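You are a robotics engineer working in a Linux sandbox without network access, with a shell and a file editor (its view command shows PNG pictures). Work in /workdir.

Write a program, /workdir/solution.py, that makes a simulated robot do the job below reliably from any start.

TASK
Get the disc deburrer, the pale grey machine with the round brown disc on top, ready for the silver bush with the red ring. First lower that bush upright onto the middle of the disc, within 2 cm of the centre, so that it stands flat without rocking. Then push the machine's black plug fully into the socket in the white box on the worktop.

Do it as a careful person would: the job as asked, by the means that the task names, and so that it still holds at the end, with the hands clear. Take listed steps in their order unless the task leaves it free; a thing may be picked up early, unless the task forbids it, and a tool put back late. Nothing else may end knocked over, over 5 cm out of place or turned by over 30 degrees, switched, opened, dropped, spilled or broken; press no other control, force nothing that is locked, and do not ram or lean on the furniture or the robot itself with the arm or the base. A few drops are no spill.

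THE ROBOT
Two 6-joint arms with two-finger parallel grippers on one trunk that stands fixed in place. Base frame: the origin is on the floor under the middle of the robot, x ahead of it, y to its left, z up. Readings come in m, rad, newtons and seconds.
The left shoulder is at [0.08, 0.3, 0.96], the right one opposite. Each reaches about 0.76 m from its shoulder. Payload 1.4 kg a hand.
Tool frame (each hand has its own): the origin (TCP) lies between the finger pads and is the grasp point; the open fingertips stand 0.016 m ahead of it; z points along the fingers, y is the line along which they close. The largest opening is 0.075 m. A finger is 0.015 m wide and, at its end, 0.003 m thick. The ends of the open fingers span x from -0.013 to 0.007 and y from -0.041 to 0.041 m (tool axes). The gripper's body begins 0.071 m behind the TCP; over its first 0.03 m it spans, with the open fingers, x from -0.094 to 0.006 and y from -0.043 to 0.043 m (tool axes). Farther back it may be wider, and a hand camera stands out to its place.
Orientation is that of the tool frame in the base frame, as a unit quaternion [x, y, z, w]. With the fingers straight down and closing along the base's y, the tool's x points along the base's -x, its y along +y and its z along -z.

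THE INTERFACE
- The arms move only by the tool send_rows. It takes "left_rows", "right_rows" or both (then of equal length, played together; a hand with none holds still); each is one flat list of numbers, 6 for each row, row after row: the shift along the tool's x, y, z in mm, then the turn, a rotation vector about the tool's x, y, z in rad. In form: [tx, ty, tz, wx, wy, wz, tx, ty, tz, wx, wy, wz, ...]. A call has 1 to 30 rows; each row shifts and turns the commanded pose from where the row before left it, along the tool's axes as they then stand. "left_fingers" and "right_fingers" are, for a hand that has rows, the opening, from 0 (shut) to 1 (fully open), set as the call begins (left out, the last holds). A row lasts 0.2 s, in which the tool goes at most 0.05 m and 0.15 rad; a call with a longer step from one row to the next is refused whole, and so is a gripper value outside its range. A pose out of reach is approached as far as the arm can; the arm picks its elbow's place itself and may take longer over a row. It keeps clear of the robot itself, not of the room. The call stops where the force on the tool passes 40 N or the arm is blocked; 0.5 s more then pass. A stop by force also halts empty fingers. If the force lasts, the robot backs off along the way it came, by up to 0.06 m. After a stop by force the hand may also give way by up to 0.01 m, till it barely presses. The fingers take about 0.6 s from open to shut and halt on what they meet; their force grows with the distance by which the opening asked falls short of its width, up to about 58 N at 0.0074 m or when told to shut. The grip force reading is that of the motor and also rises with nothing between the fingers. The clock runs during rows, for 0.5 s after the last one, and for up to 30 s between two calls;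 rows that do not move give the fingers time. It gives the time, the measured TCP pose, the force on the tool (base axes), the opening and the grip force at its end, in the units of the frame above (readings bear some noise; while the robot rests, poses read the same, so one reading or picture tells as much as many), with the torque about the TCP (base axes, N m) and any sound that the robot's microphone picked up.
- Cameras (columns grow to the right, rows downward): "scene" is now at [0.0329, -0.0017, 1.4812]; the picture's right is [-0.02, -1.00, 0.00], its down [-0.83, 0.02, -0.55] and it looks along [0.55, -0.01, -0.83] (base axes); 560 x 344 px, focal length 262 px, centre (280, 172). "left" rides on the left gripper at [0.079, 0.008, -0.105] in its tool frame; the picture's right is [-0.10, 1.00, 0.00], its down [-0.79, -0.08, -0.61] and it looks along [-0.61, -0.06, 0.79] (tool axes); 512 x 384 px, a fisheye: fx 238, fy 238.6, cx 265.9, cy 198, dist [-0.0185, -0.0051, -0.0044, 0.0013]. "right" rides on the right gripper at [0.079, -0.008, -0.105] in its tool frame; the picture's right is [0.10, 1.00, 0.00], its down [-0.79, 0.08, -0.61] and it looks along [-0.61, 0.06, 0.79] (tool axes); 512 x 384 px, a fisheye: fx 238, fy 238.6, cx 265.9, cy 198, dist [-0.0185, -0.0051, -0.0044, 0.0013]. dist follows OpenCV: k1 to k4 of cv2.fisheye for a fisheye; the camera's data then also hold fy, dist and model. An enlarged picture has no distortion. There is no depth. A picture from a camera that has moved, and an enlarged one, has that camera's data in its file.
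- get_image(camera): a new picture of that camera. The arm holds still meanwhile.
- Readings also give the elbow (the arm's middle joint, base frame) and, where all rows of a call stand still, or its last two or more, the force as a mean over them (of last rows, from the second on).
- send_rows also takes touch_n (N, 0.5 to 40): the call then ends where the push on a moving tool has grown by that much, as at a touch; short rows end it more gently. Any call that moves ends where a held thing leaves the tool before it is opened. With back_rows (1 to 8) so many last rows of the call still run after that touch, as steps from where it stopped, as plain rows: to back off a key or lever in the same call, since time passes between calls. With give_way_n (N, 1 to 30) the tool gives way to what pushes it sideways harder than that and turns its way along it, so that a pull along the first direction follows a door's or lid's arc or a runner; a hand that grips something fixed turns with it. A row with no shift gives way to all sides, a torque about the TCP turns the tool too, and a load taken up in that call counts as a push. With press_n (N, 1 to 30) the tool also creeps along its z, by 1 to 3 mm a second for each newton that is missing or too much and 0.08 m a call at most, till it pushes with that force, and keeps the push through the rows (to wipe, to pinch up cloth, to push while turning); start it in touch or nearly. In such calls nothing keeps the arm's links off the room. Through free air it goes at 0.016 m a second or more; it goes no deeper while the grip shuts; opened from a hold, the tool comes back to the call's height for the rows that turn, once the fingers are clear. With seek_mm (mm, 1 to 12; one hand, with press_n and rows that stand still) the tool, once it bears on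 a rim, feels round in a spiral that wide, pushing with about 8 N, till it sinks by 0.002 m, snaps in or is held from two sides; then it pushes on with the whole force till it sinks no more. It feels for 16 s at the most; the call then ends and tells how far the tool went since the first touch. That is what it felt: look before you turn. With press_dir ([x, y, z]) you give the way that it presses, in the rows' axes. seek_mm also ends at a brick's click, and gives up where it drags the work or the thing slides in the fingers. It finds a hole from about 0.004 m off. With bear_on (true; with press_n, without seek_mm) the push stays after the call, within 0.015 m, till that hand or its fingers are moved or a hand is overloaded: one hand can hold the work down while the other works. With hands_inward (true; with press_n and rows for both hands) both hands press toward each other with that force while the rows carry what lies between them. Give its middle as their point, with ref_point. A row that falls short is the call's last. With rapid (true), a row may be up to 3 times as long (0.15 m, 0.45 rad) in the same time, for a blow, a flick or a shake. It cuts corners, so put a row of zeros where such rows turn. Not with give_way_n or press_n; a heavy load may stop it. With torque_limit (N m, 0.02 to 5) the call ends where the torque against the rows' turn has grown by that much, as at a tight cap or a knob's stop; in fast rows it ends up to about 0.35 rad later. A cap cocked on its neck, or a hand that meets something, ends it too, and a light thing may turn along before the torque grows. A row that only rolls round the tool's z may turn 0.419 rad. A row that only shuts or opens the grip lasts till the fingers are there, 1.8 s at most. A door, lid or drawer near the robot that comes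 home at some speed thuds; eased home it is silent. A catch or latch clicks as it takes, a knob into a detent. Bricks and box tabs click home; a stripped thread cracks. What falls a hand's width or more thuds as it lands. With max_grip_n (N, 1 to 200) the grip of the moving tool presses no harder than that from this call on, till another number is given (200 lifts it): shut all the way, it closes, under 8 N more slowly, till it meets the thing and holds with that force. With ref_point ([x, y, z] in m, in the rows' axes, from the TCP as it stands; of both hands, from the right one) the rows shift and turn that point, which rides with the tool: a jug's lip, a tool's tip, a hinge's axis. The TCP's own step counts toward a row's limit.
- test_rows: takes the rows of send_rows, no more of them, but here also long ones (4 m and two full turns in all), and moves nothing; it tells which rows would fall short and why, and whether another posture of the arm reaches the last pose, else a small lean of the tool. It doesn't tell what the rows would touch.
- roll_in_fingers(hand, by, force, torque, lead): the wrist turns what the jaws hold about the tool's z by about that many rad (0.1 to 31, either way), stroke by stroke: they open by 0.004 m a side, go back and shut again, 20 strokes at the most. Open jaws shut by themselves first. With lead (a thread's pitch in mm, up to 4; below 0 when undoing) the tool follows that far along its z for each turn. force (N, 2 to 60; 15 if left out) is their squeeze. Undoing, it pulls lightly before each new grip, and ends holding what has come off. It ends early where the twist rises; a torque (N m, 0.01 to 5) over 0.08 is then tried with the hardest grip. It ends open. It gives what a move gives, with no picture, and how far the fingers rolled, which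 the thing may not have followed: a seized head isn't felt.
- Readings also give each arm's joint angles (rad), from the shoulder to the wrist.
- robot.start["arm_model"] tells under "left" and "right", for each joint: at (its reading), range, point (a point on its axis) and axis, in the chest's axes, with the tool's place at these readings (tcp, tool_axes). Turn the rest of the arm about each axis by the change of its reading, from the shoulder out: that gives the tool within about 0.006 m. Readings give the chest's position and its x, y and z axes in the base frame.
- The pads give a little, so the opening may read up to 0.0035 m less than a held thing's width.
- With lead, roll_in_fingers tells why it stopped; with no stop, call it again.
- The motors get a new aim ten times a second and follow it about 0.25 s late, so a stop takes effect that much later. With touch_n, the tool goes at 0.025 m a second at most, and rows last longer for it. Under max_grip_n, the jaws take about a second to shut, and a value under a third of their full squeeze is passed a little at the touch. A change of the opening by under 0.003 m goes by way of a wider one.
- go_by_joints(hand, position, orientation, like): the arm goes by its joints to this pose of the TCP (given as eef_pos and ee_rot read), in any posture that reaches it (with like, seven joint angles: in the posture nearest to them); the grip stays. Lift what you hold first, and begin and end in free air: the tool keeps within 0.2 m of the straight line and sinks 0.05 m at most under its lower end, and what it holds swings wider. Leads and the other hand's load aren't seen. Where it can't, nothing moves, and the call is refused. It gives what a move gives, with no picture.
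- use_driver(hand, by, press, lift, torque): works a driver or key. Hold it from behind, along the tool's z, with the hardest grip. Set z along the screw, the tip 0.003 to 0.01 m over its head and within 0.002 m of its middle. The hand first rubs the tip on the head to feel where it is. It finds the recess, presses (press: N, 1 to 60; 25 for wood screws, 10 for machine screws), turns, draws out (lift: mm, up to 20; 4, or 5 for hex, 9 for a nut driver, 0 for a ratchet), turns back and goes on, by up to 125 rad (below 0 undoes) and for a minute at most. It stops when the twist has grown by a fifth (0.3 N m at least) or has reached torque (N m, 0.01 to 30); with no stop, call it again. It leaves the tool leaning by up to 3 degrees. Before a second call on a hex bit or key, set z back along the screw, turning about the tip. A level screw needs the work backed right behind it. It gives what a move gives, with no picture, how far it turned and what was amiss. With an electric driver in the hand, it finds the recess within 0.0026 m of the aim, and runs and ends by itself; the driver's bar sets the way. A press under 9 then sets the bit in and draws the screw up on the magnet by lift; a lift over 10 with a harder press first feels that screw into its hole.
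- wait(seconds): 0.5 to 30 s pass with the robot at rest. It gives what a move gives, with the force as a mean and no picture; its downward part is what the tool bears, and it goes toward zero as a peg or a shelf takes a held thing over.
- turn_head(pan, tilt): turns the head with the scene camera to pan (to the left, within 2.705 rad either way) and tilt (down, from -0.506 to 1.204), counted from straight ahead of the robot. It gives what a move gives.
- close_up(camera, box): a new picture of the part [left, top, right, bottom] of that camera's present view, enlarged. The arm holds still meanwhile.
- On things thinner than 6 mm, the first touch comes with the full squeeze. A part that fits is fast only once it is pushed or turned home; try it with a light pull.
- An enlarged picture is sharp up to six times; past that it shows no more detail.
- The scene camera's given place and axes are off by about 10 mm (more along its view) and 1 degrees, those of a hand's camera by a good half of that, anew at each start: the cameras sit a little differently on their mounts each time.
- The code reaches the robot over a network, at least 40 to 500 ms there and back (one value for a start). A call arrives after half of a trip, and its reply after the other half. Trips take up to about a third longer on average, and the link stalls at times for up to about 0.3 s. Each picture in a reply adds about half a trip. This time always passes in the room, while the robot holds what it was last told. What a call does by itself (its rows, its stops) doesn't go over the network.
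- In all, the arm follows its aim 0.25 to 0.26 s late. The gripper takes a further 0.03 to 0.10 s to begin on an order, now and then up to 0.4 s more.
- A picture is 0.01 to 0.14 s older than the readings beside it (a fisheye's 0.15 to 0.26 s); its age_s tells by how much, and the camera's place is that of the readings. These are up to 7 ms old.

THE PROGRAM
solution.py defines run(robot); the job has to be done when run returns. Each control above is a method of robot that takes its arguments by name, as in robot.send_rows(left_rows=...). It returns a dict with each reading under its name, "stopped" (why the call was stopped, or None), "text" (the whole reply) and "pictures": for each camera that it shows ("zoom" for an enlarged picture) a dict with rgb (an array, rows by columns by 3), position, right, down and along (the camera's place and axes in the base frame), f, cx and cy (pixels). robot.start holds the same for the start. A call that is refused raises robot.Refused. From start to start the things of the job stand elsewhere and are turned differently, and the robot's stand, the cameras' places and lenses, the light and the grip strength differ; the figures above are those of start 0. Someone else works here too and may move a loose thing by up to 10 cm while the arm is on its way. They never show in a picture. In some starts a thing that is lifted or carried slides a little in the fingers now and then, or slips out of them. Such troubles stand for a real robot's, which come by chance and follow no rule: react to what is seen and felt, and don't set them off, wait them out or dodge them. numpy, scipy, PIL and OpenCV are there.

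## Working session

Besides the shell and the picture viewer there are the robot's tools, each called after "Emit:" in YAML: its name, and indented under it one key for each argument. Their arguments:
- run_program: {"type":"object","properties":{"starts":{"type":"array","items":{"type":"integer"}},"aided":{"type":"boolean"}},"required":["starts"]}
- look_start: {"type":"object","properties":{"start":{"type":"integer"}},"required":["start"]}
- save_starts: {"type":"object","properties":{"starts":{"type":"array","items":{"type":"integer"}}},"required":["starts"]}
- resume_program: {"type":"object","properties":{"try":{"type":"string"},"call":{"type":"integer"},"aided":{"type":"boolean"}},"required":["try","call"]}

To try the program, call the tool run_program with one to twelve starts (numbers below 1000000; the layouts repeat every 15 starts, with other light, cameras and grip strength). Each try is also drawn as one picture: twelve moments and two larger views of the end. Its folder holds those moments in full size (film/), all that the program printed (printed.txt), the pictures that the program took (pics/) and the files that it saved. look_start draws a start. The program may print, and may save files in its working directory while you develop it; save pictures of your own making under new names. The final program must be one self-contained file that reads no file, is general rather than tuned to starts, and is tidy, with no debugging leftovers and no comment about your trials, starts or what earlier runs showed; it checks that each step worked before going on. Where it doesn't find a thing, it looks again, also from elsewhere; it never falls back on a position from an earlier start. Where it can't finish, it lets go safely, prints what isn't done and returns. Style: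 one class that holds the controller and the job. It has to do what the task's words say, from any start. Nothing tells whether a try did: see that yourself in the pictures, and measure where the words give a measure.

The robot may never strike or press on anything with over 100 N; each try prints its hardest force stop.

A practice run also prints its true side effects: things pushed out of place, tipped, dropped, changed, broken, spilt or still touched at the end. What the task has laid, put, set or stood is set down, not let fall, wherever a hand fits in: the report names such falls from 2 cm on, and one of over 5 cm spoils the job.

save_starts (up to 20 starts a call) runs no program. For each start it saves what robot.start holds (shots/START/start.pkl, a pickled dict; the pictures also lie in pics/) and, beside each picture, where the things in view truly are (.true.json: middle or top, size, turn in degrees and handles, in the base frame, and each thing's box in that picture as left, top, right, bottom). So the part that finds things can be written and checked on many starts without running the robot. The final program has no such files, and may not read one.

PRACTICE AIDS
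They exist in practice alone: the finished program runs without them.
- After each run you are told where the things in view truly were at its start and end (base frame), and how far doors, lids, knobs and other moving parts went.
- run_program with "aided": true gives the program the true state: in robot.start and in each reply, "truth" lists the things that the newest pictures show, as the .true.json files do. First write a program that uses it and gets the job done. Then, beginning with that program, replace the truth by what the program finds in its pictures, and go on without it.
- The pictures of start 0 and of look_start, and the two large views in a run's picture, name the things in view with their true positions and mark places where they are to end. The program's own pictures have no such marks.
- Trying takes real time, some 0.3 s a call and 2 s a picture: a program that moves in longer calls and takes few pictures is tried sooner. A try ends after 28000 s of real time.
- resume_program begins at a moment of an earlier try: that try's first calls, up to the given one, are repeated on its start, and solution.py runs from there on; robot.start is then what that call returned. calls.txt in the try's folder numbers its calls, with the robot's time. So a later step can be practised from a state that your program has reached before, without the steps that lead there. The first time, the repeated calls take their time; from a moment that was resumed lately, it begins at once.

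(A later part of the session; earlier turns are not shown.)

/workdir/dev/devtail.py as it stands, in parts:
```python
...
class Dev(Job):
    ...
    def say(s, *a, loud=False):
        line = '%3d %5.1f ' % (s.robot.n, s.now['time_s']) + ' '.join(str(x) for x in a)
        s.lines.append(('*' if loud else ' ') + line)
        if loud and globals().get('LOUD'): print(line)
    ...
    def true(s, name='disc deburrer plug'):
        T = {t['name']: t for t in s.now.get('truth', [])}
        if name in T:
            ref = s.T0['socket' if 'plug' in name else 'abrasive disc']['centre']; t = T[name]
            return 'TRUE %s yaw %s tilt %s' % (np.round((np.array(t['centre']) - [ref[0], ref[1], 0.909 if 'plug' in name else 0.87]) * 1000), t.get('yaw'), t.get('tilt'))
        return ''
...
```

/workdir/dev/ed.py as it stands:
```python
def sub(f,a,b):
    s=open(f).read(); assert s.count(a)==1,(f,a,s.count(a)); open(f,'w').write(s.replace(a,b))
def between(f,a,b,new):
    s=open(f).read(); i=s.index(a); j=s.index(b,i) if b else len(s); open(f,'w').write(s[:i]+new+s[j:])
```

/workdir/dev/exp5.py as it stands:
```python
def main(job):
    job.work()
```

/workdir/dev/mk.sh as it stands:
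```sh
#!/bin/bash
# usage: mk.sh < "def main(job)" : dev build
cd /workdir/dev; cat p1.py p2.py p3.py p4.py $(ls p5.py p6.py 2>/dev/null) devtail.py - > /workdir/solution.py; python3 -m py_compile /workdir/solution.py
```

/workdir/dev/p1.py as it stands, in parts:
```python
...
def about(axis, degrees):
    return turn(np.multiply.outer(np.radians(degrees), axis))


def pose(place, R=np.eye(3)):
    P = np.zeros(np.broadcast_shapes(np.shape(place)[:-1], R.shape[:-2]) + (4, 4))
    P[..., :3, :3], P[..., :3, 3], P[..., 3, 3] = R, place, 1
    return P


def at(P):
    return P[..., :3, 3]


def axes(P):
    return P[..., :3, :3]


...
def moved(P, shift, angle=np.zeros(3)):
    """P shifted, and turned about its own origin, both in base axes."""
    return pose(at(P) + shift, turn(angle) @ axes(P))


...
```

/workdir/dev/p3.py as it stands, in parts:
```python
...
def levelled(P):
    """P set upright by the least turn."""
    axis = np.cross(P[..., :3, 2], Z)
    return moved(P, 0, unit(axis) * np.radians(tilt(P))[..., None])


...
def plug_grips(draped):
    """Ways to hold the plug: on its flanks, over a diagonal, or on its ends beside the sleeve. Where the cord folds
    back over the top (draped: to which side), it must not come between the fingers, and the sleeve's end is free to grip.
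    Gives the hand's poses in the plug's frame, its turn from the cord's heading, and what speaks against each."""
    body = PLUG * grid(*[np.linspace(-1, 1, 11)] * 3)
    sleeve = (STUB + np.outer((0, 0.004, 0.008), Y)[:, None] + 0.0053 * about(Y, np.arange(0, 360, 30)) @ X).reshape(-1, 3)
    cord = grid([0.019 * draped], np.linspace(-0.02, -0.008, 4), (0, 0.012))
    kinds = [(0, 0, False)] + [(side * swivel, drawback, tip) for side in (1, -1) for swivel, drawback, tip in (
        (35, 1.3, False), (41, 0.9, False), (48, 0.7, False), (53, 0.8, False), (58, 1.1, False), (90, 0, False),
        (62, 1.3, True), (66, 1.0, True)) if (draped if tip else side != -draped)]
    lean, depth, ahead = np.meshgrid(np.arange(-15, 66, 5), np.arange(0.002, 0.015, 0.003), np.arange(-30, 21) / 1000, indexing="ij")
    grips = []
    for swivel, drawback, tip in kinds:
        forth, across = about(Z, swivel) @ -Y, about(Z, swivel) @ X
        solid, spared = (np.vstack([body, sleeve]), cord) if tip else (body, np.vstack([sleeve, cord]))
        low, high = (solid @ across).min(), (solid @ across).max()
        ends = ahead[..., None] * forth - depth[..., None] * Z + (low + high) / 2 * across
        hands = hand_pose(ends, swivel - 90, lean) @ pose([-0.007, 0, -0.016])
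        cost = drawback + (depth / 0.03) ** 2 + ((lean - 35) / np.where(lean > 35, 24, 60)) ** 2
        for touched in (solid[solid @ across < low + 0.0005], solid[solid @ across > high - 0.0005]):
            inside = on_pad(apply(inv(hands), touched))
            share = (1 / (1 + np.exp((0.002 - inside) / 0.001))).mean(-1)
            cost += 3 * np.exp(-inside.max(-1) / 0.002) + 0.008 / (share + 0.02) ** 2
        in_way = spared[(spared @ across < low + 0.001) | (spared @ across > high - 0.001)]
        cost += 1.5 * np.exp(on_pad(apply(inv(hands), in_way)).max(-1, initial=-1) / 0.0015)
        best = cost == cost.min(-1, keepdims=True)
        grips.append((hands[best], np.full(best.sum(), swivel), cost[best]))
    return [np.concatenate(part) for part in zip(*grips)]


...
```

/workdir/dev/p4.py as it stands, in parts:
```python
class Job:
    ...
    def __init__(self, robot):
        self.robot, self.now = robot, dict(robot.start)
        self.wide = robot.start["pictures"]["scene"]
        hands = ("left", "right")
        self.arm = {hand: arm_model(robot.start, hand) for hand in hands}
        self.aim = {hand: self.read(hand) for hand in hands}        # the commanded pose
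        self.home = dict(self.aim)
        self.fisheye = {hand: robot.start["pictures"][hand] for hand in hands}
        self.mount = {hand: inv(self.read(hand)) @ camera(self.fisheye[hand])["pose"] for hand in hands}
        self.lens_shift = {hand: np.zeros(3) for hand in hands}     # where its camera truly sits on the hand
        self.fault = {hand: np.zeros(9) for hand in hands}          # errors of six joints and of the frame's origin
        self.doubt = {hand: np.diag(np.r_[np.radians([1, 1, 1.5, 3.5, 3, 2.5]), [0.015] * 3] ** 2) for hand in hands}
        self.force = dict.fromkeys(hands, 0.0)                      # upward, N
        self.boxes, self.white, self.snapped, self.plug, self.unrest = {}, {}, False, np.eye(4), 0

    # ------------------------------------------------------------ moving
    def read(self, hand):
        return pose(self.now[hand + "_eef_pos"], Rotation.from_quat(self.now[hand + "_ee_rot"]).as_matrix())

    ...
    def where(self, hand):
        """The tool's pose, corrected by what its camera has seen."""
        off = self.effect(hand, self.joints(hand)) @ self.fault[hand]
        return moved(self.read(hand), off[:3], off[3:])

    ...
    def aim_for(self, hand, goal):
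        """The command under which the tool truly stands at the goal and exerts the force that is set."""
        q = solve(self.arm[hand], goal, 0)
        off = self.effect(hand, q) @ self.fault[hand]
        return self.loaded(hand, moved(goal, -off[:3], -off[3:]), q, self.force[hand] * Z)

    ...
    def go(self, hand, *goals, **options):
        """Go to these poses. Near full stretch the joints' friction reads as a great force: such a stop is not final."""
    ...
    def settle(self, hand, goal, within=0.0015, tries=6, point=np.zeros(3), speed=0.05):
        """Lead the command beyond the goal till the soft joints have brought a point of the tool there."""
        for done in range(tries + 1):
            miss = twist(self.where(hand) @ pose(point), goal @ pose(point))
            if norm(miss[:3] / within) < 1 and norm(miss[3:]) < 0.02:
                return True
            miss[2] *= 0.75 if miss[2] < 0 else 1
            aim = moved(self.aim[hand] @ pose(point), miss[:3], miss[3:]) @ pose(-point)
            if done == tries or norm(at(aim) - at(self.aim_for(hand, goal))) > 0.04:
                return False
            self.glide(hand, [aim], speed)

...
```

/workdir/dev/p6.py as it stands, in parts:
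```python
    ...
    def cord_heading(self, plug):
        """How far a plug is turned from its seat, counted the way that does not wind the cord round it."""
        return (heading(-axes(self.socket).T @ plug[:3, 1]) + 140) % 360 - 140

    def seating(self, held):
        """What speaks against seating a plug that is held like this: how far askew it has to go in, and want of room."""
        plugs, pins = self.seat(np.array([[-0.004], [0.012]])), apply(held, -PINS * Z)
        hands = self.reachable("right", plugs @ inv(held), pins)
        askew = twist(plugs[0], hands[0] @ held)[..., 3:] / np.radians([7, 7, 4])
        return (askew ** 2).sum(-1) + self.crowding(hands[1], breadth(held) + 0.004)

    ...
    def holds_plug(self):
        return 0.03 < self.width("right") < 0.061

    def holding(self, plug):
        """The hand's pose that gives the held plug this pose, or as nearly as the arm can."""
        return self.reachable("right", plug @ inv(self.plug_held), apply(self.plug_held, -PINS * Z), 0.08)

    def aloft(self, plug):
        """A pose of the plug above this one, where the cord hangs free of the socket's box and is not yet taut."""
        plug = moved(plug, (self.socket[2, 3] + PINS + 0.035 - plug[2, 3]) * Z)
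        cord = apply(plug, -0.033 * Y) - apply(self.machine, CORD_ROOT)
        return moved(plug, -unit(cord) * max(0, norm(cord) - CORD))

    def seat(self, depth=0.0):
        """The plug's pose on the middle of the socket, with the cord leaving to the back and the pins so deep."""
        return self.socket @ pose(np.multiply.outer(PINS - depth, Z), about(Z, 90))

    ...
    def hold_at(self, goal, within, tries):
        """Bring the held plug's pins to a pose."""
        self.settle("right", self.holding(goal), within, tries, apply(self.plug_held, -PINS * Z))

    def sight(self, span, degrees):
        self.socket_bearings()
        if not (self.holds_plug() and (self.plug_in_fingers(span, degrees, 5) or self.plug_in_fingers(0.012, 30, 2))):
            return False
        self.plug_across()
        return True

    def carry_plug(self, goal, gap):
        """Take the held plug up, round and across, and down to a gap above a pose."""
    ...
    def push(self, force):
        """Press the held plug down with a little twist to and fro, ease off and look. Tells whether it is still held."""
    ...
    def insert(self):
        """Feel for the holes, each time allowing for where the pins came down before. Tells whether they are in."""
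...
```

```bash
cd /workdir/dev; cat p6.py; cat t_plan.py; cat sm.sh; cat ed.py
```

```text
    # ------------------------------------------------------------ the plug (right hand)

    def socket_bearings(self, margin=0.012):
        corners = apply(self.socket, grid((-0.042, 0.042), (-0.042, 0.042), [0]))
        cam = self.hand_view("right", corners, margin)
        cam["screens"] += [cuboid(self.plug, PLUG + 0.002), *self.screens("case")]
        socket = self.bearings("right", cam, find_socket, self.socket, 0.42)
        if socket is not None:
            self.white["right"] = plate_colour(cam, socket)
        return socket is not None

    def plug_in(self, cam, name, groups, sigma, trust, least=9, **options):
        """Take the plug's pose from a picture, trying each group of poses. Tells whether it shows."""
        cam["screens"] += self.screens("socket", "case")
        guesses = sum((plug_guesses(cam, poses, self.white[name], 6, **options) for poses in groups), [])
        found = find_plug(cam, guesses, self.white[name], sigma, self.plug, trust)
        self.tell(found)  # dev
        if found["score"] < 0.55 or found["worth"] < least:
            return False
        self.plug, self.unsure = found["pose"], sightline(cam, found["pose"])
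        return True

    def plug_poses(self, span, step, leans):
        """Poses near the plug's last one: on the worktop with each range of lean, on the socket's box, and in the socket."""
        places, turns = self.surface(at(self.plug), span, step), about(Z, np.arange(0, 180, 15))
        low, plate = places[places[:, 2] < self.table + 0.01], places[np.abs(places[:, 2] - self.socket[2, 3]) < 0.001]
        groups = [resting(low, leanings(*lean)[:, None] @ turns) for lean in leans]
        return groups + [resting(plate, leanings(*leans[0])[:, None] @ turns), self.seat(np.arange(0, 0.02, 0.002))]

    def plug_from_head(self):
        """Search all that the cord reaches, with the hand aside."""
        self.go("right", hand_pose(at(self.socket) + [-0.08, -0.15, 0.12], 45, 45))
        self.tag = 'aside'  # dev
        self.socket_bearings(0.05)
        centre, sigma = at(self.socket) + [0.07, 0, 0], spread((0.005, 0.005, 0.001), 8)
        cam = self.head_view(centre, 0.3)
        self.white["scene"] = plate_colour(cam, self.socket)
        for leans in ([(0, 0)], [(0, 0), (10, 45), (50, 100)]):
            self.tag = 'head'  # dev
            self.plug = pose(centre)
            if self.plug_in(cam, "scene", self.plug_poses(0.11, 0.004, leans), sigma, 0, 18 if len(leans) == 1 else 6):
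                self.tag = 'head2'  # dev
                near = self.head_view(at(self.plug), 0.15)
                if self.plug_in(near, "scene", self.plug_poses(0.03, 0.003, leans), sigma, 2):
                    self.draped = draped_side(near, self.plug)
                    return
        raise RuntimeError("the plug is not to be seen")

    def plug_at_hand(self, span):
        """Look for the plug near its last place."""
        self.socket_bearings()
        cam = self.hand_view("right", at(self.plug), 0.035 + span)
        offsets = np.arange(-0.008, 0.009, 0.002)
        groups = [moved(self.plug, grid(offsets, offsets) @ cam["pose"][:3, :2].T)] + self.plug_poses(span, 0.004, [(0, 45)])
        return self.plug_in(cam, "right", groups, spread((0.002, 0.002, 0.0015), 6), 6)

    def plug_in_fingers(self, span, degrees, trust):
        """Find how the plug lies in the fingers. Gripped flat on two faces, it can only swing."""
        here, held, width = self.where("right"), self.plug_held, self.width("right")
        k = np.argmax(np.abs(held[1, :2]))
        flat = abs(width - 2 * PLUG[k]) < 0.0009
        swings = np.radians(np.arange(-degrees, degrees + 1, 5 if flat else 10))
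        others, offsets = [0] if flat else swings, np.arange(-span, span + 0.001, 0.003)
        held = moved(held, -held[1, 3] * Y, flat * np.cross(held[:3, k], Y) * np.sign(held[1, k]))
        poses = moved(held, grid(offsets, [-0.002, 0, 0.002], offsets)[:, None], grid(others, swings, others))
        sigma = np.kron(np.eye(2), axes(here)) * spread(span / 4 + 0.001, (0.7, 4, 0.7) if flat else 5)
        self.plug = here @ held
        cam = self.hand_view("right", at(self.plug) - 0.005 * Z, 0.045)
        if not self.plug_in(cam, "right", [here @ poses.reshape(-1, 4, 4)], sigma, trust, turns=[0]):
            return False
        self.say('held', _mm(twist(self.plug_held, inv(here) @ self.plug)), self.width('right'))  # dev
        self.plug_held = inv(here) @ self.plug
        return True

    def plug_across(self):
        """Where the hand does not hide the held plug from the head, better its pose by that second line of sight."""
        cam, here = self.head_view(at(self.plug), 0.15), self.where("right")
        cam["screens"] = hand_solids(here, self.width("right"))
        sigma, line = np.diag(spread(0, 2)), np.linalg.eigh(self.unsure)[1][:, -1]
        sigma[:3, :3] = np.linalg.cholesky(2 * self.unsure)
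        guesses = moved(self.plug, np.outer(np.arange(-0.012, 0.013, 0.003), line))
        found = max((fit(cam, plug_outline, P, sigma, 0.002, self.plug, 0.0003) for P in guesses), key=merit)
        self.tell(found, 'across')  # dev
        if found["score"] > 0.6 and found["shown"] > 0.45:
            self.plug, self.plug_held = found["pose"], inv(here) @ found["pose"]
            self.unsure = inv(inv(self.unsure) + inv(sightline(cam, self.plug)))

    def cord_heading(self, plug):
        """How far a plug is turned from its seat, counted the way that does not wind the cord round it."""
        return (heading(-axes(self.socket).T @ plug[:3, 1]) + 140) % 360 - 140

    def seating(self, held):
        """What speaks against seating a plug that is held like this: how far askew it has to go in, and want of room."""
        plugs, pins = self.seat(np.array([[-0.004], [0.012]])), apply(held, -PINS * Z)
        hands = self.reachable("right", plugs @ inv(held), pins)
        askew = twist(plugs[0], hands[0] @ held)[..., 3:] / np.radians([7, 7, 4])
        return (askew ** 2).sum(-1) + self.crowding(hands[1], breadth(held) + 0.004)

    def plan_plug(self, tried):
        """Choose a grip that the hand can take where the plug stands and keep into the socket, an opening and a way in.
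        The fingers may come a little askew: the plug turns to them as they shut."""
        grips, swivel, cost = plug_grips(self.draped)
        cost += self.seating(inv(grips))
        k, yaw, roll = grid(range(len(grips)), np.arange(-18, 19, 6), np.arange(-20, 21, 5)).T
        flat = swivel[k] % 90 == 0
        cost = cost[k] + (yaw / np.where(flat, 18, 1)) ** 2 + (roll / np.where(flat, 18, 12)) ** 2
        use = (cost < 12) & (np.abs(self.cord_heading(self.plug) + swivel[k] + yaw - 12) < 130)
        grips, cost, swivel, yaw, roll = grips[k[use]], cost[use], swivel[k[use]], yaw[use], roll[use]
        hands = self.plug @ pose(0 * Z, about(Z, yaw) @ turn(np.radians(roll)[:, None] * (about(Z, swivel) @ Y))) @ grips
        short = norm(twist(hands, self.reachable("right", hands, margin=0.07)), axis=1)
        tight = norm(twist(hands, self.reachable("right", hands, margin=0.25)), axis=1)
        cost += (short / 0.04) ** 2 + (tight / 0.09) ** 2 + 0.2 * norm(twist(self.where("right"), hands)[:, 3:], axis=1)
        for before in tried:
            cost += 0.5 * np.exp(-(norm(twist(before, hands) / spread(0.02, 20), axis=1)) ** 2)
        use, spare = np.argsort(cost)[:2000], np.arange(0.007, 0.021, 0.003)
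        openings = np.minimum(breadth(inv(hands[use]) @ self.plug)[:, None] + spare, FULL)
        total = cost[use, None] + self.crowding(hands[use, None], openings) + 2 * np.exp(-spare / 0.005)
        best, opening = use[total.min(1).argmin()], openings.flat[total.argmin()]
        slants = np.linspace(0, 0.6, 7)
        ways = unit(Z - hands[best, :3, 1] * hands[best, 2, 1]) + np.outer(slants, np.cross(Z, hands[best, :3, 1]))
        path = moved(hands[best], np.arange(0.01, 0.07, 0.01)[:, None, None] * ways)
        self.way_in = ways[np.argmin(self.crowding(path, opening).sum(0) + slants)]
        self.say('plan e %.0f swivel %.0f lean %.0f h %.0f yaw %.0f roll %.0f az %.0f open %.0f slant %.1f gap %.1f short %.1f seat %.2f cost %.2f' % (self.cord_heading(self.plug), swivel[best], (180 - tilt(grips[best])) * np.sign(-grips[best][2, 0]), 1000 * apply(grips[best], np.array([0.007, 0, 0.016]))[2], yaw[best], roll[best], (heading(hands[best, :3, 1]) + 90) % 360 - 180, opening * 1000, norm(self.way_in[:2]), 1000 * clearance(hands[best], opening, self.boxes.values()), np.degrees(short[best]), self.seating(inv(grips[best])[None])[0], total.min()), _mm(at(grips[best])), len(cost), loud=True)  # dev
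        self.plug_held = inv(grips[best])
        return hands[best], opening

    def before(self, grip, way, margin):
        """The pose so far short of a grip on the plug."""
        return self.reachable("right", moved(grip, way * self.way_in), margin=margin)

    def take_plug(self, tried):
        """Grip and lift the plug. Tells whether the fingers hold it."""
        grip, opening = self.plan_plug(tried)
        for _ in range(3):
            here, planned, hover = self.where("right"), grip, self.before(grip, 0.05, 0.25)
            above = moved(here, max(0, hover[2, 3] - here[2, 3]) * Z)
            self.go("right", self.reachable("right", above, margin=0.25), hover, opening=opening)
            self.settle("right", hover, (0.003, 0.003, 0.006), 2)
            self.tag = 'hover'  # dev
            if not self.plug_at_hand(0.024):
                return False
            grip, opening = self.plan_plug(tried)
            if norm(twist(planned, grip) / spread(0.02, 20)) < 1:
                break
        tried.append(grip)
        self.fingers("right", opening)
        self.settle("right", self.before(grip, 0.025, 0.18), (0.002, 0.002, 0.004), 3)
        self.plug_stood = self.plug
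        self.tag = 'low'  # dev
        if self.plug_at_hand(0.008) and norm(twist(self.plug_stood, self.plug) / spread(0.01, 15)) > 1:
            return False
        grip = moved(grip, at(self.plug) - at(self.plug_stood))
        self.settle("right", self.before(grip, 0.012, 0.1), (0.0015, 0.0015, 0.004), 4)
        self.settle("right", self.before(grip, 0, 0.05), (0.0015, 0.0015, 0.002), 4)
        self.say('at', _mm(at(self.where("right")) - at(grip)), self.true(), loud=True); self.snap(self.hand_view("right", at(self.plug), 0.05), 'at')  # dev
        if norm(at(self.where("right")) - at(grip)) > 0.006:
            return False
        misfit = self.fingers("right", 0) - breadth(self.plug_held)
        self.say('width %.1f for %.1f' % (1000 * self.width("right"), 1000 * breadth(self.plug_held)), self.true(), loud=True)  # dev
        if not (self.holds_plug() and (abs(misfit) < 0.003 or self.draped)):
            return False
        self.tag = 'lifted'  # dev
        self.go("right", self.before(grip, 0.05, 0.2), speed=0.06)
        self.plug_in_fingers(0.012, 30, 3)
        return self.holds_plug()

    def holds_plug(self):
        return 0.03 < self.width("right") < 0.061

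    def holding(self, plug):
        """The hand's pose that gives the held plug this pose, or as nearly as the arm can."""
        return self.reachable("right", plug @ inv(self.plug_held), apply(self.plug_held, -PINS * Z), 0.08)

    def aloft(self, plug):
        """A pose of the plug above this one, where the cord hangs free of the socket's box and is not yet taut."""
        plug = moved(plug, (self.socket[2, 3] + PINS + 0.035 - plug[2, 3]) * Z)
        cord = apply(plug, -0.033 * Y) - apply(self.machine, CORD_ROOT)
        return moved(plug, -unit(cord) * max(0, norm(cord) - CORD))

    def seat(self, depth=0.0):
        """The plug's pose on the middle of the socket, with the cord leaving to the back and the pins so deep."""
        return self.socket @ pose(np.multiply.outer(PINS - depth, Z), about(Z, 90))

    def pins(self, known=()):
        """Where the plug's pins end, from the middle of the socket, given that they end at zero on the known axes."""
        tips, known = apply(self.plug, -PINS * Z) - at(self.socket), list(known)
        return tips - self.unsure[:, known] @ inv(self.unsure[np.ix_(known, known)]) @ tips[known]

    def sunk(self):
        """How deep the pins are in the socket."""
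        shift = self.pins((0, 1)) - self.pins()
        agrees = shift @ inv(self.unsure + 0.001 ** 2 * np.eye(3)) @ shift < 12
        return -self.pins((0, 1))[2] * (agrees and tilt(self.plug) < 18 and abs(self.cord_heading(self.plug)) < 15)

    def hold_at(self, goal, within, tries):
        """Bring the held plug's pins to a pose."""
        self.settle("right", self.holding(goal), within, tries, apply(self.plug_held, -PINS * Z))

    def sight(self, span, degrees):
        self.socket_bearings()
        if not (self.holds_plug() and (self.plug_in_fingers(span, degrees, 5) or self.plug_in_fingers(0.012, 30, 2))):
            return False
        self.plug_across()
        return True

    def carry_plug(self, goal, gap):
        """Take the held plug up, round and across, and down to a gap above a pose."""
        start = self.where("right") @ self.plug_held
        share, spin = np.linspace(0, 1, 4), self.cord_heading(goal) - self.cord_heading(start)
        path = pose(at(start) + np.outer(share ** 2, at(goal) - at(start)), about(Z, share * spin) @ axes(levelled(start)))
        self.go("right", *[self.holding(self.aloft(P)) for P in path], self.holding(moved(goal, (gap + 0.008) * Z)), speed=0.1)
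        if self.holds_plug():
            self.hold_at(moved(goal, gap * Z), (0.003, 0.003, 0.005), 3)

    def put_plug(self):
        """Put the held plug into the socket, or else back where it stood."""
        cost = self.seating(self.plug_held[None])[0]
        self.say('seating %.2f' % cost, loud=True)  # dev
        if cost < 8:
            self.carry_plug(self.seat(), 0.012)
            self.tag = 'over'  # dev
            if self.sight(0.006, 20) and self.insert():
                return
        if self.holds_plug():
            self.carry_plug(self.plug_stood, 0.01)
            self.hold_at(moved(self.plug_stood, 0.002 * Z), (0.004, 0.004, 0.003), 3)
            self.say('stand', self.true(), loud=True)  # dev

    def push(self, force):
        """Press the held plug down with a little twist to and fro, ease off and look. Tells whether it is still held."""
        self.exert("right", -force, speed=0.05)
        pins = pose(apply(self.read("right") @ self.plug_held, -PINS * Z))
        self.glide("right", pins @ pose(0 * Z, about(Z, np.array([5, -5, 0]))) @ inv(pins) @ self.aim["right"], 0.05)
        self.ease("right")
        self.tag = 'pushed'  # dev
        seen = self.sight(0.003, 10)
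        self.say('pushed', force, _mm(self.pins()), 'sunk %.1f' % (1000 * self.sunk()), self.true(), loud=True)  # dev
        return seen

    def insert(self):
        """Feel for the holes, each time allowing for where the pins came down before. Tells whether they are in."""
        allowance = 0 * X
        for _ in range(10):
            self.hold_at(moved(self.seat(), allowance + 0.005 * Z), (0.0015, 0.0015, 0.003), 4)
            self.tag = 'aim'  # dev
            if not self.sight(0.003, 10):
                return False
            self.hold_at(moved(self.seat(), allowance + 0.003 * Z), (0.001, 0.001, 0.003), 5)
            self.say('aimed', _mm(apply(self.where('right') @ self.plug_held, -PINS * Z) - at(self.socket)), self.true(), loud=True)  # dev
            self.glide("right", [moved(self.aim["right"], -0.005 * Z)], 0.02)
            if not self.push(10) or 0.0015 < self.sunk() < 0.006 and not self.push(16):
                return False
            if self.sunk() > 0.004:
                return True
            allowance = np.clip(allowance - 0.7 * self.pins([2]), -0.006, 0.006)
            self.exert("right", 0)
            self.glide("right", [moved(self.aim["right"], 0.006 * Z)], 0.03)
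        return False

    def press_home(self, force):
        """Push on the plug's back with the shut fingertips, gently at first and then briefly with this force."""
        tip, top = np.array([0.005, 0, 0.016]), apply(self.seat(self.sunk()), 0.012 * Z)
        azimuth, lean = grid(np.arange(-20, 41, 5), np.arange(10, 60, 5)).T
        poses = hand_pose(top, azimuth, lean) @ pose(-tip)
        goal = poses[np.argmin(self.strain("right", poses, 0.0) + (lean / 70) ** 2)]
        self.go("right", moved(goal, 0.025 * Z), speed=0.08, opening=0)
        self.settle("right", moved(goal, 0.01 * Z), (0.003, 0.003, 0.005), 2, tip)
        self.socket_bearings()
        self.settle("right", moved(goal, 0.003 * Z), (0.0015, 0.0015, 0.004), 4, tip)
        self.glide("right", [moved(self.aim["right"], -0.006 * Z)], 0.03)
        if self.exert("right", -8) and self.exert("right", -16):
            self.say('tip', _mm(apply(self.where('right'), tip) - at(self.socket)), self.true(), loud=True)  # dev
            if (np.abs(apply(self.where("right"), tip) - at(self.socket)) < (0.011, 0.011, 0.037)).all():
                self.exert("right", -force, speed=0.24)
            self.say('pressed', self.now['right_ft_force'], _mm(apply(self.where('right'), tip) - at(self.socket)), self.true(), loud=True)  # dev
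        self.force["right"] = 0.0
        self.go("right", self.reachable("right", moved(goal, 0.04 * Z)), speed=0.2)

    def step_back(self):
        """Let go of the plug, rise clear of it and see where it is."""
        self.fingers("right", max(0.06, self.width("right")))
        self.say('open', self.true(), loud=True)  # dev
        self.force["right"], here = 0.0, self.where("right")
        high = moved(here, max(0.01, self.socket[2, 3] + 0.075 - here[2, 3]) * Z)
        view = hand_pose(at(self.socket) + [-0.01, 0, 0.08], 10, 35)
        self.go("right", self.reachable("right", high, margin=0.2), self.reachable("right", view, margin=0.2), speed=0.1)
        self.tag = 'left'  # dev
        self.plug = self.seat(0.01)
        if not (self.plug_at_hand(0.008) and self.sunk() > 0.002):
            self.plug_from_head()

    def plug_up(self):
        self.calibrate("right", -1)
        self.plug_from_head()
        tried, forces = [], [42, 38, 32]
        for _ in range(6):
            if self.sunk() > 0.002 and forces:
                self.press_home(forces.pop())
            elif self.take_plug(tried):
                self.put_plug()
            self.step_back()
            self.say('sunk %.1f' % (1000 * self.sunk()), loud=True)  # dev
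            if self.sunk() > (0.015 if self.snapped else 0.018):
                self.say('DONE', self.true(), loud=True)  # dev
                return
        raise RuntimeError("the plug is not in its socket")

    def work(self):
        self.survey()
        self.stand_bush()
        self.park("left")
        self.plug_up()
        self.park("right")
exec(open('/workdir/dev/show.py').read().split("if __name__")[0])
exec(open('/workdir/dev/p4.py').read()+open('/workdir/dev/p5.py').read()+open('/workdir/dev/p6.py').read())
def _mm(t): return np.round(t * [1000, 1000, 1000, 57.3, 57.3, 57.3][:len(t)], 1)
Job.tell=lambda *a: None
Job.say=lambda s,*a,**k: print(*a)
lay=[(75,30,-91),(73,-13,-99),(109,7,-55),(94,12,-65),(89,9,-1),(81,-19,141),(95,7,64),(72,-16,-78),(85,-5,137),(103,2,-117),(92,-35,24),(109,26,122),(114,11,6),(106,-4,-87),(87,-32,193)]
def layout(k):
    d={1:'028_start5',5:'028_start5',13:'024_start13',8:'028_start8',10:'033_start10',14:'028_start8',9:'028_start9'}.get(k,'028_start11')
    job=Job.__new__(Job); job.__dict__.update(load(d)["state"]); job.now=job.last; x,y,e=lay[k]
    job.plug=job.socket@pose([x/1000,y/1000,-0.0078],about(Z,90+e)); job.boxes['bush']=(job.machine@pose(0.029*Z),(0.018,0.018,0.029))
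    job.draped={8:-1,14:-1,11:1}.get(k,0)
    return job,e
if __name__=='__main__':
  for k in map(int,sys.argv[1:] or range(15)):
    job,e=layout(k); t=time.time(); print('%2d'%k,end=' '); job.plan_plug([])
  print(time.time()-t)
#!/bin/bash
# sm.sh RUN [starts] : loud lines
r=$1; shift; for d in $(if [ $# = 0 ]; then ls -dv /workdir/runs/${r}_start*; else for s in "$@"; do echo /workdir/runs/${r}_start$s; done; fi); do echo "== $(basename $d)"; grep '^\*' $d/lines.txt | sed -E 's/^\* *//; s/ +/ /g; s/\[ /[/g; s/\.0 / /g; s/\. / /g; s/\.\]/]/g; s/stopped in row [0-9]+ \([a-z]+ hand\): //; s/SEND //; s/TRUE/T/; s/^([0-9]+) [0-9.]+ /\1 /; s/ gap .* cost/ cost/; s/ \(hand on something outside\); the c//' | cut -c1-${W:-125}; done
def sub(f,a,b):
    s=open(f).read(); assert s.count(a)==1,(f,a,s.count(a)); open(f,'w').write(s.replace(a,b))
def between(f,a,b,new):
    s=open(f).read(); i=s.index(a); j=s.index(b,i) if b else len(s); open(f,'w').write(s[:i]+new+s[j:])
```

```bash
cd /workdir/dev; cat > /tmp/e1.py <<'E'
exec(open('/workdir/dev/ed.py').read())
sub('p3.py', """        cost = drawback + (depth / 0.03) ** 2 + ((lean - 35) / np.where(lean > 35, 24, 60)) ** 2
""", """        on_ends = abs(swivel) == 90
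        cost = drawback + (depth / 0.03) ** 2 + ((lean - 35) / np.where(lean > 35, 24, 12 if on_ends else 60)) ** 2
        cost += 9 * (on_ends & (ahead > 0))
""")
sub('p4.py', """        self.boxes, self.white, self.snapped, self.plug, self.unrest = {}, {}, False, np.eye(4), 0
""", """        self.boxes, self.white, self.unrest = {}, {}, 0
        self.plug, self.draped, self.snapped = np.eye(4), 0, False
""")
sub('p4.py', "at(self.aim_for(hand, goal))) > 0.04:", "at(self.aim_for(hand, goal))) > 0.06:")
E
python3 /tmp/e1.py; OMP_NUM_THREADS=1 python3 t_plan.py
```

```text
 0 plan e -91 swivel 90 lean 35 h -8 yaw 12 roll -15 az 10 open 61 slant 0.3 gap 1.6 short 0.0 seat 0.19 cost 3.38 [-22.4   0.    9.1] 12217
 1 plan e -99 swivel 90 lean 50 h -2 yaw 0 roll 5 az -9 open 60 slant 0.1 gap 4.6 short 0.0 seat 2.72 cost 5.00 [-21.8   0.   13.6] 10055
 2 plan e -55 swivel 90 lean 40 h -8 yaw 0 roll 0 az 34 open 58 slant 0.0 gap 15.0 short 0.0 seat 0.13 cost 1.29 [-22.9   0.    8.8] 15904
 3 plan e -65 swivel 90 lean 35 h -8 yaw 0 roll 0 az 24 open 58 slant 0.0 gap 8.0 short 0.0 seat 0.19 cost 1.44 [-22.4   0.    9.1] 15161
 4 plan e -1 swivel 0 lean 35 h -8 yaw 0 roll -10 az -2 open 55 slant 0.2 gap 9.8 short 0.0 seat 0.11 cost 1.25 [-0.  -0.6  9.1] 18126
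 5 plan e 141 swivel -58 lean 60 h -5 yaw 0 roll 20 az 83 open 67 slant 0.3 gap -7.1 short 3.3 seat 2.76 cost 16.41 [6.2 3.9 9.1] 4988
 6 plan e 64 swivel 0 lean 45 h -8 yaw 0 roll 5 az 63 open 56 slant 0.1 gap 7.4 short 0.0 seat 0.11 cost 1.00 [-0.   6.4  8.3] 14614
 7 plan e -78 swivel 53 lean 35 h -2 yaw 0 roll 0 az -26 open 69 slant 0.0 gap 5.9 short 0.0 seat 0.03 cost 1.99 [-4.3  3.3 15.1] 12931
 8 plan e 137 swivel 0 lean 5 h -5 yaw -6 roll 10 az 132 open 59 slant 0.2 gap 8.5 short 0.4 seat 0.06 cost 1.91 [ 0.  16.4 11.5] 10797
 9 plan e -117 swivel 90 lean 30 h -8 yaw 12 roll -10 az -15 open 65 slant 0.2 gap 4.9 short 0.0 seat 0.92 cost 3.22 [-21.9   0.    9.4] 10702
10 plan e 24 swivel 0 lean 35 h -8 yaw 0 roll 0 az 25 open 54 slant 0.0 gap 21.1 short 0.0 seat 0.11 cost 0.63 [-0.  -0.6  9.1] 19744
11 plan e 122 swivel -62 lean 55 h -5 yaw 0 roll 0 az 59 open 67 slant 0.6 gap -1.3 short 0.0 seat 1.40 cost 5.21 [-2.1 -4.4  9.9] 6290
12 plan e 6 swivel 0 lean 40 h -8 yaw 6 roll -5 az 11 open 57 slant 0.1 gap 10.7 short 0.0 seat 0.11 cost 1.10 [-0.   6.9  8.8] 18126
13 plan e -87 swivel 90 lean 40 h -8 yaw 0 roll -5 az 3 open 60 slant 0.1 gap 19.3 short 0.0 seat 2.73 cost 3.96 [-22.9   0.    8.8] 11109
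14 plan e 193 swivel -66 lean 0 h -5 yaw 0 roll 5 az 128 open 72 slant 0.1 gap 0.5 short 0.0 seat 0.15 cost 3.22 [-4.9 -6.1 11. ] 5692
2.158273458480835
```

```bash
cd /workdir/dev; cat > /tmp/e1.py <<'E'
exec(open('/workdir/dev/ed.py').read())
between('p6.py', "    def carry_plug(self", "    def push(self", '''    def carry_plug(self, goal, way):
        """Take the held plug up, round and across, and down along a way to a little short of a pose."""
        start, end = self.where("right") @ self.plug_held, moved(goal, 0.02 * way)
        share, spin = np.linspace(0, 1, 4), self.cord_heading(goal) - self.cord_heading(start)
        path = pose(at(start) + np.outer(share ** 2, at(goal) + 0.05 * way - at(start)), about(Z, share * spin) @ axes(levelled(start)))
        self.go("right", *[self.holding(self.aloft(P)) for P in path], self.holding(end), speed=0.1)
        if self.holds_plug():
            self.hold_at(moved(goal, 0.012 * way), (0.003, 0.003, 0.005), 3)

    def put_plug(self):
        """Put the held plug into the socket, or else back where it stood."""
        cost = self.seating(self.plug_held[None])[0]
        self.say('seating %.2f' % cost, loud=True)  # dev
        if cost < 8:
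            self.carry_plug(self.seat(), Z)
            self.tag = 'over'  # dev
            if self.sight(0.006, 20) and self.insert():
                return
        if self.holds_plug():
            self.carry_plug(self.plug_stood, self.way_in)
            self.hold_at(moved(self.plug_stood, 0.002 * Z), (0.004, 0.004, 0.003), 3)
            self.say('stand', self.true(), loud=True)  # dev

''')
E
python3 /tmp/e1.py; bash mk.sh < exp5.py; echo ok
```

```text
ok
```

Emit:
run_program:
  starts: [14,11,8,0,7,9]
  aided: true

```text
start 14: the program ran to its end; ended at 532 s after 186 calls; force stops 0; side effects: none; picture: runs/069_start14/film.png
truly, at the start (base frame, m): red-ringed short bush middle [0.5, 0.163, 0.899], turned 71.0 degrees; abrasive disc middle [0.547, 0.0, 0.961], turned to 0.0 degrees (shut 0.0, open 360.0); disc deburrer plug middle [0.594, -0.179, 0.891], turned -77.0 degrees; socket middle [0.507, -0.147, 0.898], turned 90.0 degrees; disc deburrer cord middle [0.583, -0.143, 0.89]; suction head middle [0.545, -0.53, 0.89], turned 90.0 degrees; vent button middle [0.545, -0.53, 0.922], slid to -0.0 (shut 0.0, open 0.003); reject bin middle [0.59, 0.26, 0.915], turned 90.0 degrees; machined bush middle [0.75, -0.142, 0.902], turned 90.0 degrees; finished part carrier middle [0.75, -0.11, 0.876], turned 90.0 degrees; square cover plate middle [0.826, -0.31, 0.871], turned 86.0 degrees; square cover plate middle [0.828, -0.415, 0.871], turned 91.0 degrees; black nest plate middle [0.449, -0.737, 0.8], turned 90.0 degrees; machined bush middle [0.818, -0.142, 0.902], turned 90.0 degrees
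truly, at the end (base frame, m): red-ringed short bush middle [0.545, 0.0, 0.995], turned 47.0 degrees; abrasive disc middle [0.547, 0.0, 0.961], turned to 1.7 degrees (shut 0.0, open 360.0); disc deburrer plug middle [0.589, -0.208, 0.869], turned -180.0 degrees; socket middle [0.507, -0.147, 0.898], turned 90.0 degrees; reject bin middle [0.59, 0.26, 0.915], turned 90.0 degrees; disc deburrer cord middle [0.591, -0.144, 0.888]; suction head middle [0.545, -0.53, 0.89], turned 90.0 degrees; machined bush middle [0.75, -0.142, 0.902], turned 90.0 degrees; finished part carrier middle [0.75, -0.11, 0.876], turned 90.0 degrees; square cover plate middle [0.826, -0.31, 0.871], turned 86.0 degrees; machined bush middle [0.818, -0.142, 0.902], turned 90.0 degrees; square cover plate middle [0.828, -0.415, 0.871], turned 91.0 degrees
truly, parts that move: abrasive disc turns from 0 (shut) to 360 (open) degrees: 0 at the start, 0 to 1.7 on the way, 1.7 at the end; vent button slides from 0 (shut) to 3 (open) mm: -0 at the start, -0 to -0 on the way, -0 at the end; parts scale tare button slides from 0 (shut) to 2 (open) mm: -0 at the start, -0 to -0 on the way, -0 at the end
the plug is not in its socket

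start 11: the program ran to its end; ended at 633 s after 232 calls; force stops 0; side effects: none; picture: runs/069_start11/film.png
truly, at the start (base frame, m): red-ringed short bush middle [0.511, 0.219, 0.899], turned 3.0 degrees; abrasive disc middle [0.597, 0.0, 0.961], turned to 0.0 degrees (shut 0.0, open 360.0); disc deburrer plug middle [0.666, -0.121, 0.891], turned -148.0 degrees; socket middle [0.557, -0.147, 0.898], turned 90.0 degrees; reject bin middle [0.64, 0.26, 0.915], turned 90.0 degrees; suction head middle [0.595, -0.53, 0.89], turned 90.0 degrees; disc deburrer cord middle [0.642, -0.119, 0.892]; vent button middle [0.595, -0.53, 0.922], slid to -0.0 (shut 0.0, open 0.003); machined bush middle [0.8, -0.142, 0.902], turned 90.0 degrees; finished part carrier middle [0.8, -0.11, 0.876], turned 90.0 degrees
truly, at the end (base frame, m): red-ringed short bush middle [0.595, 0.0, 0.995], turned 2.0 degrees; abrasive disc middle [0.597, 0.0, 0.961], turned to 3.0 degrees (shut 0.0, open 360.0); disc deburrer plug middle [0.652, -0.111, 0.89], turned -123.0 degrees; socket middle [0.557, -0.147, 0.898], turned 90.0 degrees; disc deburrer cord middle [0.644, -0.126, 0.902]; reject bin middle [0.64, 0.26, 0.915], turned 90.0 degrees; suction head middle [0.595, -0.53, 0.89], turned 90.0 degrees; machined bush middle [0.8, -0.142, 0.902], turned 90.0 degrees; finished part carrier middle [0.8, -0.11, 0.876], turned 90.0 degrees; square cover plate middle [0.876, -0.31, 0.871], turned 86.0 degrees; machined bush middle [0.868, -0.142, 0.902], turned 90.0 degrees; square cover plate middle [0.878, -0.415, 0.871], turned 91.0 degrees
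truly, parts that move: abrasive disc turns from 0 (shut) to 360 (open) degrees: 0 at the start, 0 to 3 on the way, 3 at the end; vent button slides from 0 (shut) to 3 (open) mm: -0 at the start, -0 to -0 on the way, -0 at the end; parts scale tare button slides from 0 (shut) to 2 (open) mm: -0 at the start, -0 to -0 on the way, -0 at the end
the plug is not to be seen

start 8: the program ran to its end; ended at 568 s after 295 calls; force stops 0; side effects: none; picture: runs/069_start8/film.png
truly, at the start (base frame, m): red-ringed short bush middle [0.485, 0.13, 0.899], turned 33.0 degrees; abrasive disc middle [0.547, 0.0, 0.961], turned to 0.0 degrees (shut 0.0, open 360.0); disc deburrer plug middle [0.592, -0.152, 0.892], turned -133.0 degrees; socket middle [0.507, -0.147, 0.898], turned 90.0 degrees; disc deburrer cord middle [0.59, -0.129, 0.891]; suction head middle [0.545, -0.53, 0.89], turned 90.0 degrees; vent button middle [0.545, -0.53, 0.922], slid to -0.0 (shut 0.0, open 0.003); reject bin middle [0.59, 0.26, 0.915], turned 90.0 degrees; machined bush middle [0.75, -0.142, 0.902], turned 90.0 degrees; finished part carrier middle [0.75, -0.11, 0.876], turned 90.0 degrees; square cover plate middle [0.826, -0.31, 0.871], turned 86.0 degrees; square cover plate middle [0.828, -0.415, 0.871], turned 91.0 degrees; machined bush middle [0.818, -0.142, 0.902], turned 90.0 degrees
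truly, at the end (base frame, m): red-ringed short bush middle [0.545, 0.001, 0.995], turned 34.0 degrees; abrasive disc middle [0.547, 0.0, 0.961], turned to -0.2 degrees (shut 0.0, open 360.0); disc deburrer plug middle [0.507, -0.147, 0.912], turned 90.0 degrees; socket middle [0.507, -0.147, 0.898], turned 90.0 degrees; reject bin middle [0.59, 0.26, 0.915], turned 90.0 degrees; disc deburrer cord middle [0.58, -0.135, 0.903]; vent button middle [0.545, -0.53, 0.922], slid to -0.0 (shut 0.0, open 0.003); suction head middle [0.545, -0.53, 0.89], turned 90.0 degrees; machined bush middle [0.75, -0.142, 0.902], turned 90.0 degrees; finished part carrier middle [0.75, -0.11, 0.876], turned 90.0 degrees; lid middle [0.83, 0.27, 0.933], turned 90.0 degrees; sample tin middle [0.83, 0.27, 0.9], turned 90.0 degrees; square cover plate middle [0.826, -0.31, 0.871], turned 86.0 degrees
truly, parts that move: abrasive disc turns from 0 (shut) to 360 (open) degrees: 0 at the start, -0.2 to 0 on the way, -0.2 at the end; vent button slides from 0 (shut) to 3 (open) mm: -0 at the start, -0 to -0 on the way, -0 at the end; parts scale tare button slides from 0 (shut) to 2 (open) mm: -0 at the start, -0 to -0 on the way, -0 at the end

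start 0: the program ran to its end; ended at 859 s after 452 calls; force stops 0; side effects: none; picture: runs/069_start0/film.png
truly, at the start (base frame, m): red-ringed short bush middle [0.512, 0.123, 0.899], turned 118.0 degrees; abrasive disc middle [0.597, 0.0, 0.961], turned to 0.0 degrees (shut 0.0, open 360.0); disc deburrer plug middle [0.632, -0.117, 0.891], turned -1.0 degrees; socket middle [0.557, -0.147, 0.898], turned 90.0 degrees; reject bin middle [0.64, 0.26, 0.915], turned 90.0 degrees; disc deburrer cord middle [0.642, -0.142, 0.889]; suction head middle [0.595, -0.53, 0.89], turned 90.0 degrees; vent button middle [0.595, -0.53, 0.922], slid to -0.0 (shut 0.0, open 0.003); machined bush middle [0.8, -0.142, 0.902], turned 90.0 degrees; finished part carrier middle [0.8, -0.11, 0.876], turned 90.0 degrees
truly, at the end (base frame, m): red-ringed short bush middle [0.595, 0.0, 0.995], turned 123.0 degrees; abrasive disc middle [0.597, 0.0, 0.961], turned to 0.0 degrees (shut 0.0, open 360.0); disc deburrer plug middle [0.62, -0.118, 0.89], turned 3.0 degrees; socket middle [0.557, -0.147, 0.898], turned 90.0 degrees; disc deburrer cord middle [0.635, -0.136, 0.901]; reject bin middle [0.64, 0.26, 0.915], turned 90.0 degrees; suction head middle [0.595, -0.53, 0.89], turned 90.0 degrees; machined bush middle [0.8, -0.142, 0.902], turned 90.0 degrees; finished part carrier middle [0.8, -0.11, 0.876], turned 90.0 degrees; square cover plate middle [0.876, -0.31, 0.871], turned 86.0 degrees; machined bush middle [0.868, -0.142, 0.902], turned 90.0 degrees; square cover plate middle [0.878, -0.415, 0.871], turned 91.0 degrees
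truly, parts that move: abrasive disc turns from 0 (shut) to 360 (open) degrees: 0 at the start, 0 to 0 on the way, 0 at the end; vent button slides from 0 (shut) to 3 (open) mm: -0 at the start, -0 to -0 on the way, -0 at the end; parts scale tare button slides from 0 (shut) to 2 (open) mm: -0 at the start, -0 to -0 on the way, -0 at the end
the plug is not in its socket

start 7: the program ran to its end; ended at 309 s after 186 calls; force stops 0; side effects: none; picture: runs/069_start7/film.png
truly, at the start (base frame, m): red-ringed short bush middle [0.556, 0.136, 0.899], turned 160.0 degrees; abrasive disc middle [0.597, 0.0, 0.961], turned to 0.0 degrees (shut 0.0, open 360.0); disc deburrer plug middle [0.629, -0.163, 0.891], turned 12.0 degrees; socket middle [0.557, -0.147, 0.898], turned 90.0 degrees; reject bin middle [0.64, 0.26, 0.915], turned 90.0 degrees; suction head middle [0.595, -0.53, 0.89], turned 90.0 degrees; vent button middle [0.595, -0.53, 0.922], slid to -0.0 (shut 0.0, open 0.003); machined bush middle [0.8, -0.142, 0.902], turned 90.0 degrees; finished part carrier middle [0.8, -0.11, 0.876], turned 90.0 degrees
truly, at the end (base frame, m): red-ringed short bush middle [0.593, 0.0, 0.995], turned 164.0 degrees; abrasive disc middle [0.597, 0.0, 0.961], turned to 0.1 degrees (shut 0.0, open 360.0); disc deburrer plug middle [0.557, -0.147, 0.912], turned 90.0 degrees; socket middle [0.557, -0.147, 0.898], turned 90.0 degrees; reject bin middle [0.64, 0.26, 0.915], turned 90.0 degrees; disc deburrer cord middle [0.622, -0.131, 0.892]; vent button middle [0.595, -0.53, 0.922], slid to -0.0 (shut 0.0, open 0.003); suction head middle [0.595, -0.53, 0.89], turned 90.0 degrees; machined bush middle [0.8, -0.142, 0.902], turned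 90.0 degrees
truly, parts that move: abrasive disc turns from 0 (shut) to 360 (open) degrees: 0 at the start, 0 to 0.1 on the way, 0.1 at the end; vent button slides from 0 (shut) to 3 (open) mm: -0 at the start, -0 to -0 on the way, -0 at the end; parts scale tare button slides from 0 (shut) to 2 (open) mm: -0 at the start, -0 to -0 on the way, -0 at the end

start 9: the program ran to its end; ended at 259 s after 147 calls; force stops 0; side effects: none; picture: runs/069_start9/film.png
truly, at the start (base frame, m): red-ringed short bush middle [0.541, 0.029, 0.899], turned 176.0 degrees; abrasive disc middle [0.597, -0.1, 0.961], turned to 0.0 degrees (shut 0.0, open 360.0); disc deburrer plug middle [0.66, -0.245, 0.891], turned -27.0 degrees; socket middle [0.557, -0.247, 0.898], turned 90.0 degrees; disc deburrer cord middle [0.649, -0.238, 0.887]; reject bin middle [0.64, 0.16, 0.915], turned 90.0 degrees; suction head middle [0.595, -0.63, 0.89], turned 90.0 degrees; vent button middle [0.595, -0.63, 0.922], slid to -0.0 (shut 0.0, open 0.003); machined bush middle [0.8, -0.242, 0.902], turned 90.0 degrees; finished part carrier middle [0.8, -0.21, 0.876], turned 90.0 degrees
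truly, at the end (base frame, m): red-ringed short bush middle [0.595, -0.098, 0.995], turned -179.0 degrees; abrasive disc middle [0.597, -0.1, 0.961], turned to 0.1 degrees (shut 0.0, open 360.0); disc deburrer plug middle [0.557, -0.247, 0.912], turned 90.0 degrees; socket middle [0.557, -0.247, 0.898], turned 90.0 degrees; disc deburrer cord middle [0.616, -0.221, 0.905]; reject bin middle [0.64, 0.16, 0.915], turned 90.0 degrees; vent button middle [0.595, -0.63, 0.922], slid to -0.0 (shut 0.0, open 0.003); machined bush middle [0.8, -0.242, 0.902], turned 90.0 degrees; suction head middle [0.595, -0.63, 0.89], turned 90.0 degrees; finished part carrier middle [0.8, -0.21, 0.876], turned 90.0 degrees
truly, parts that move: abrasive disc turns from 0 (shut) to 360 (open) degrees: 0 at the start, 0 to 0.1 on the way, 0.1 at the end; vent button slides from 0 (shut) to 3 (open) mm: -0 at the start, -0 to -0 on the way, -0 at the end
```

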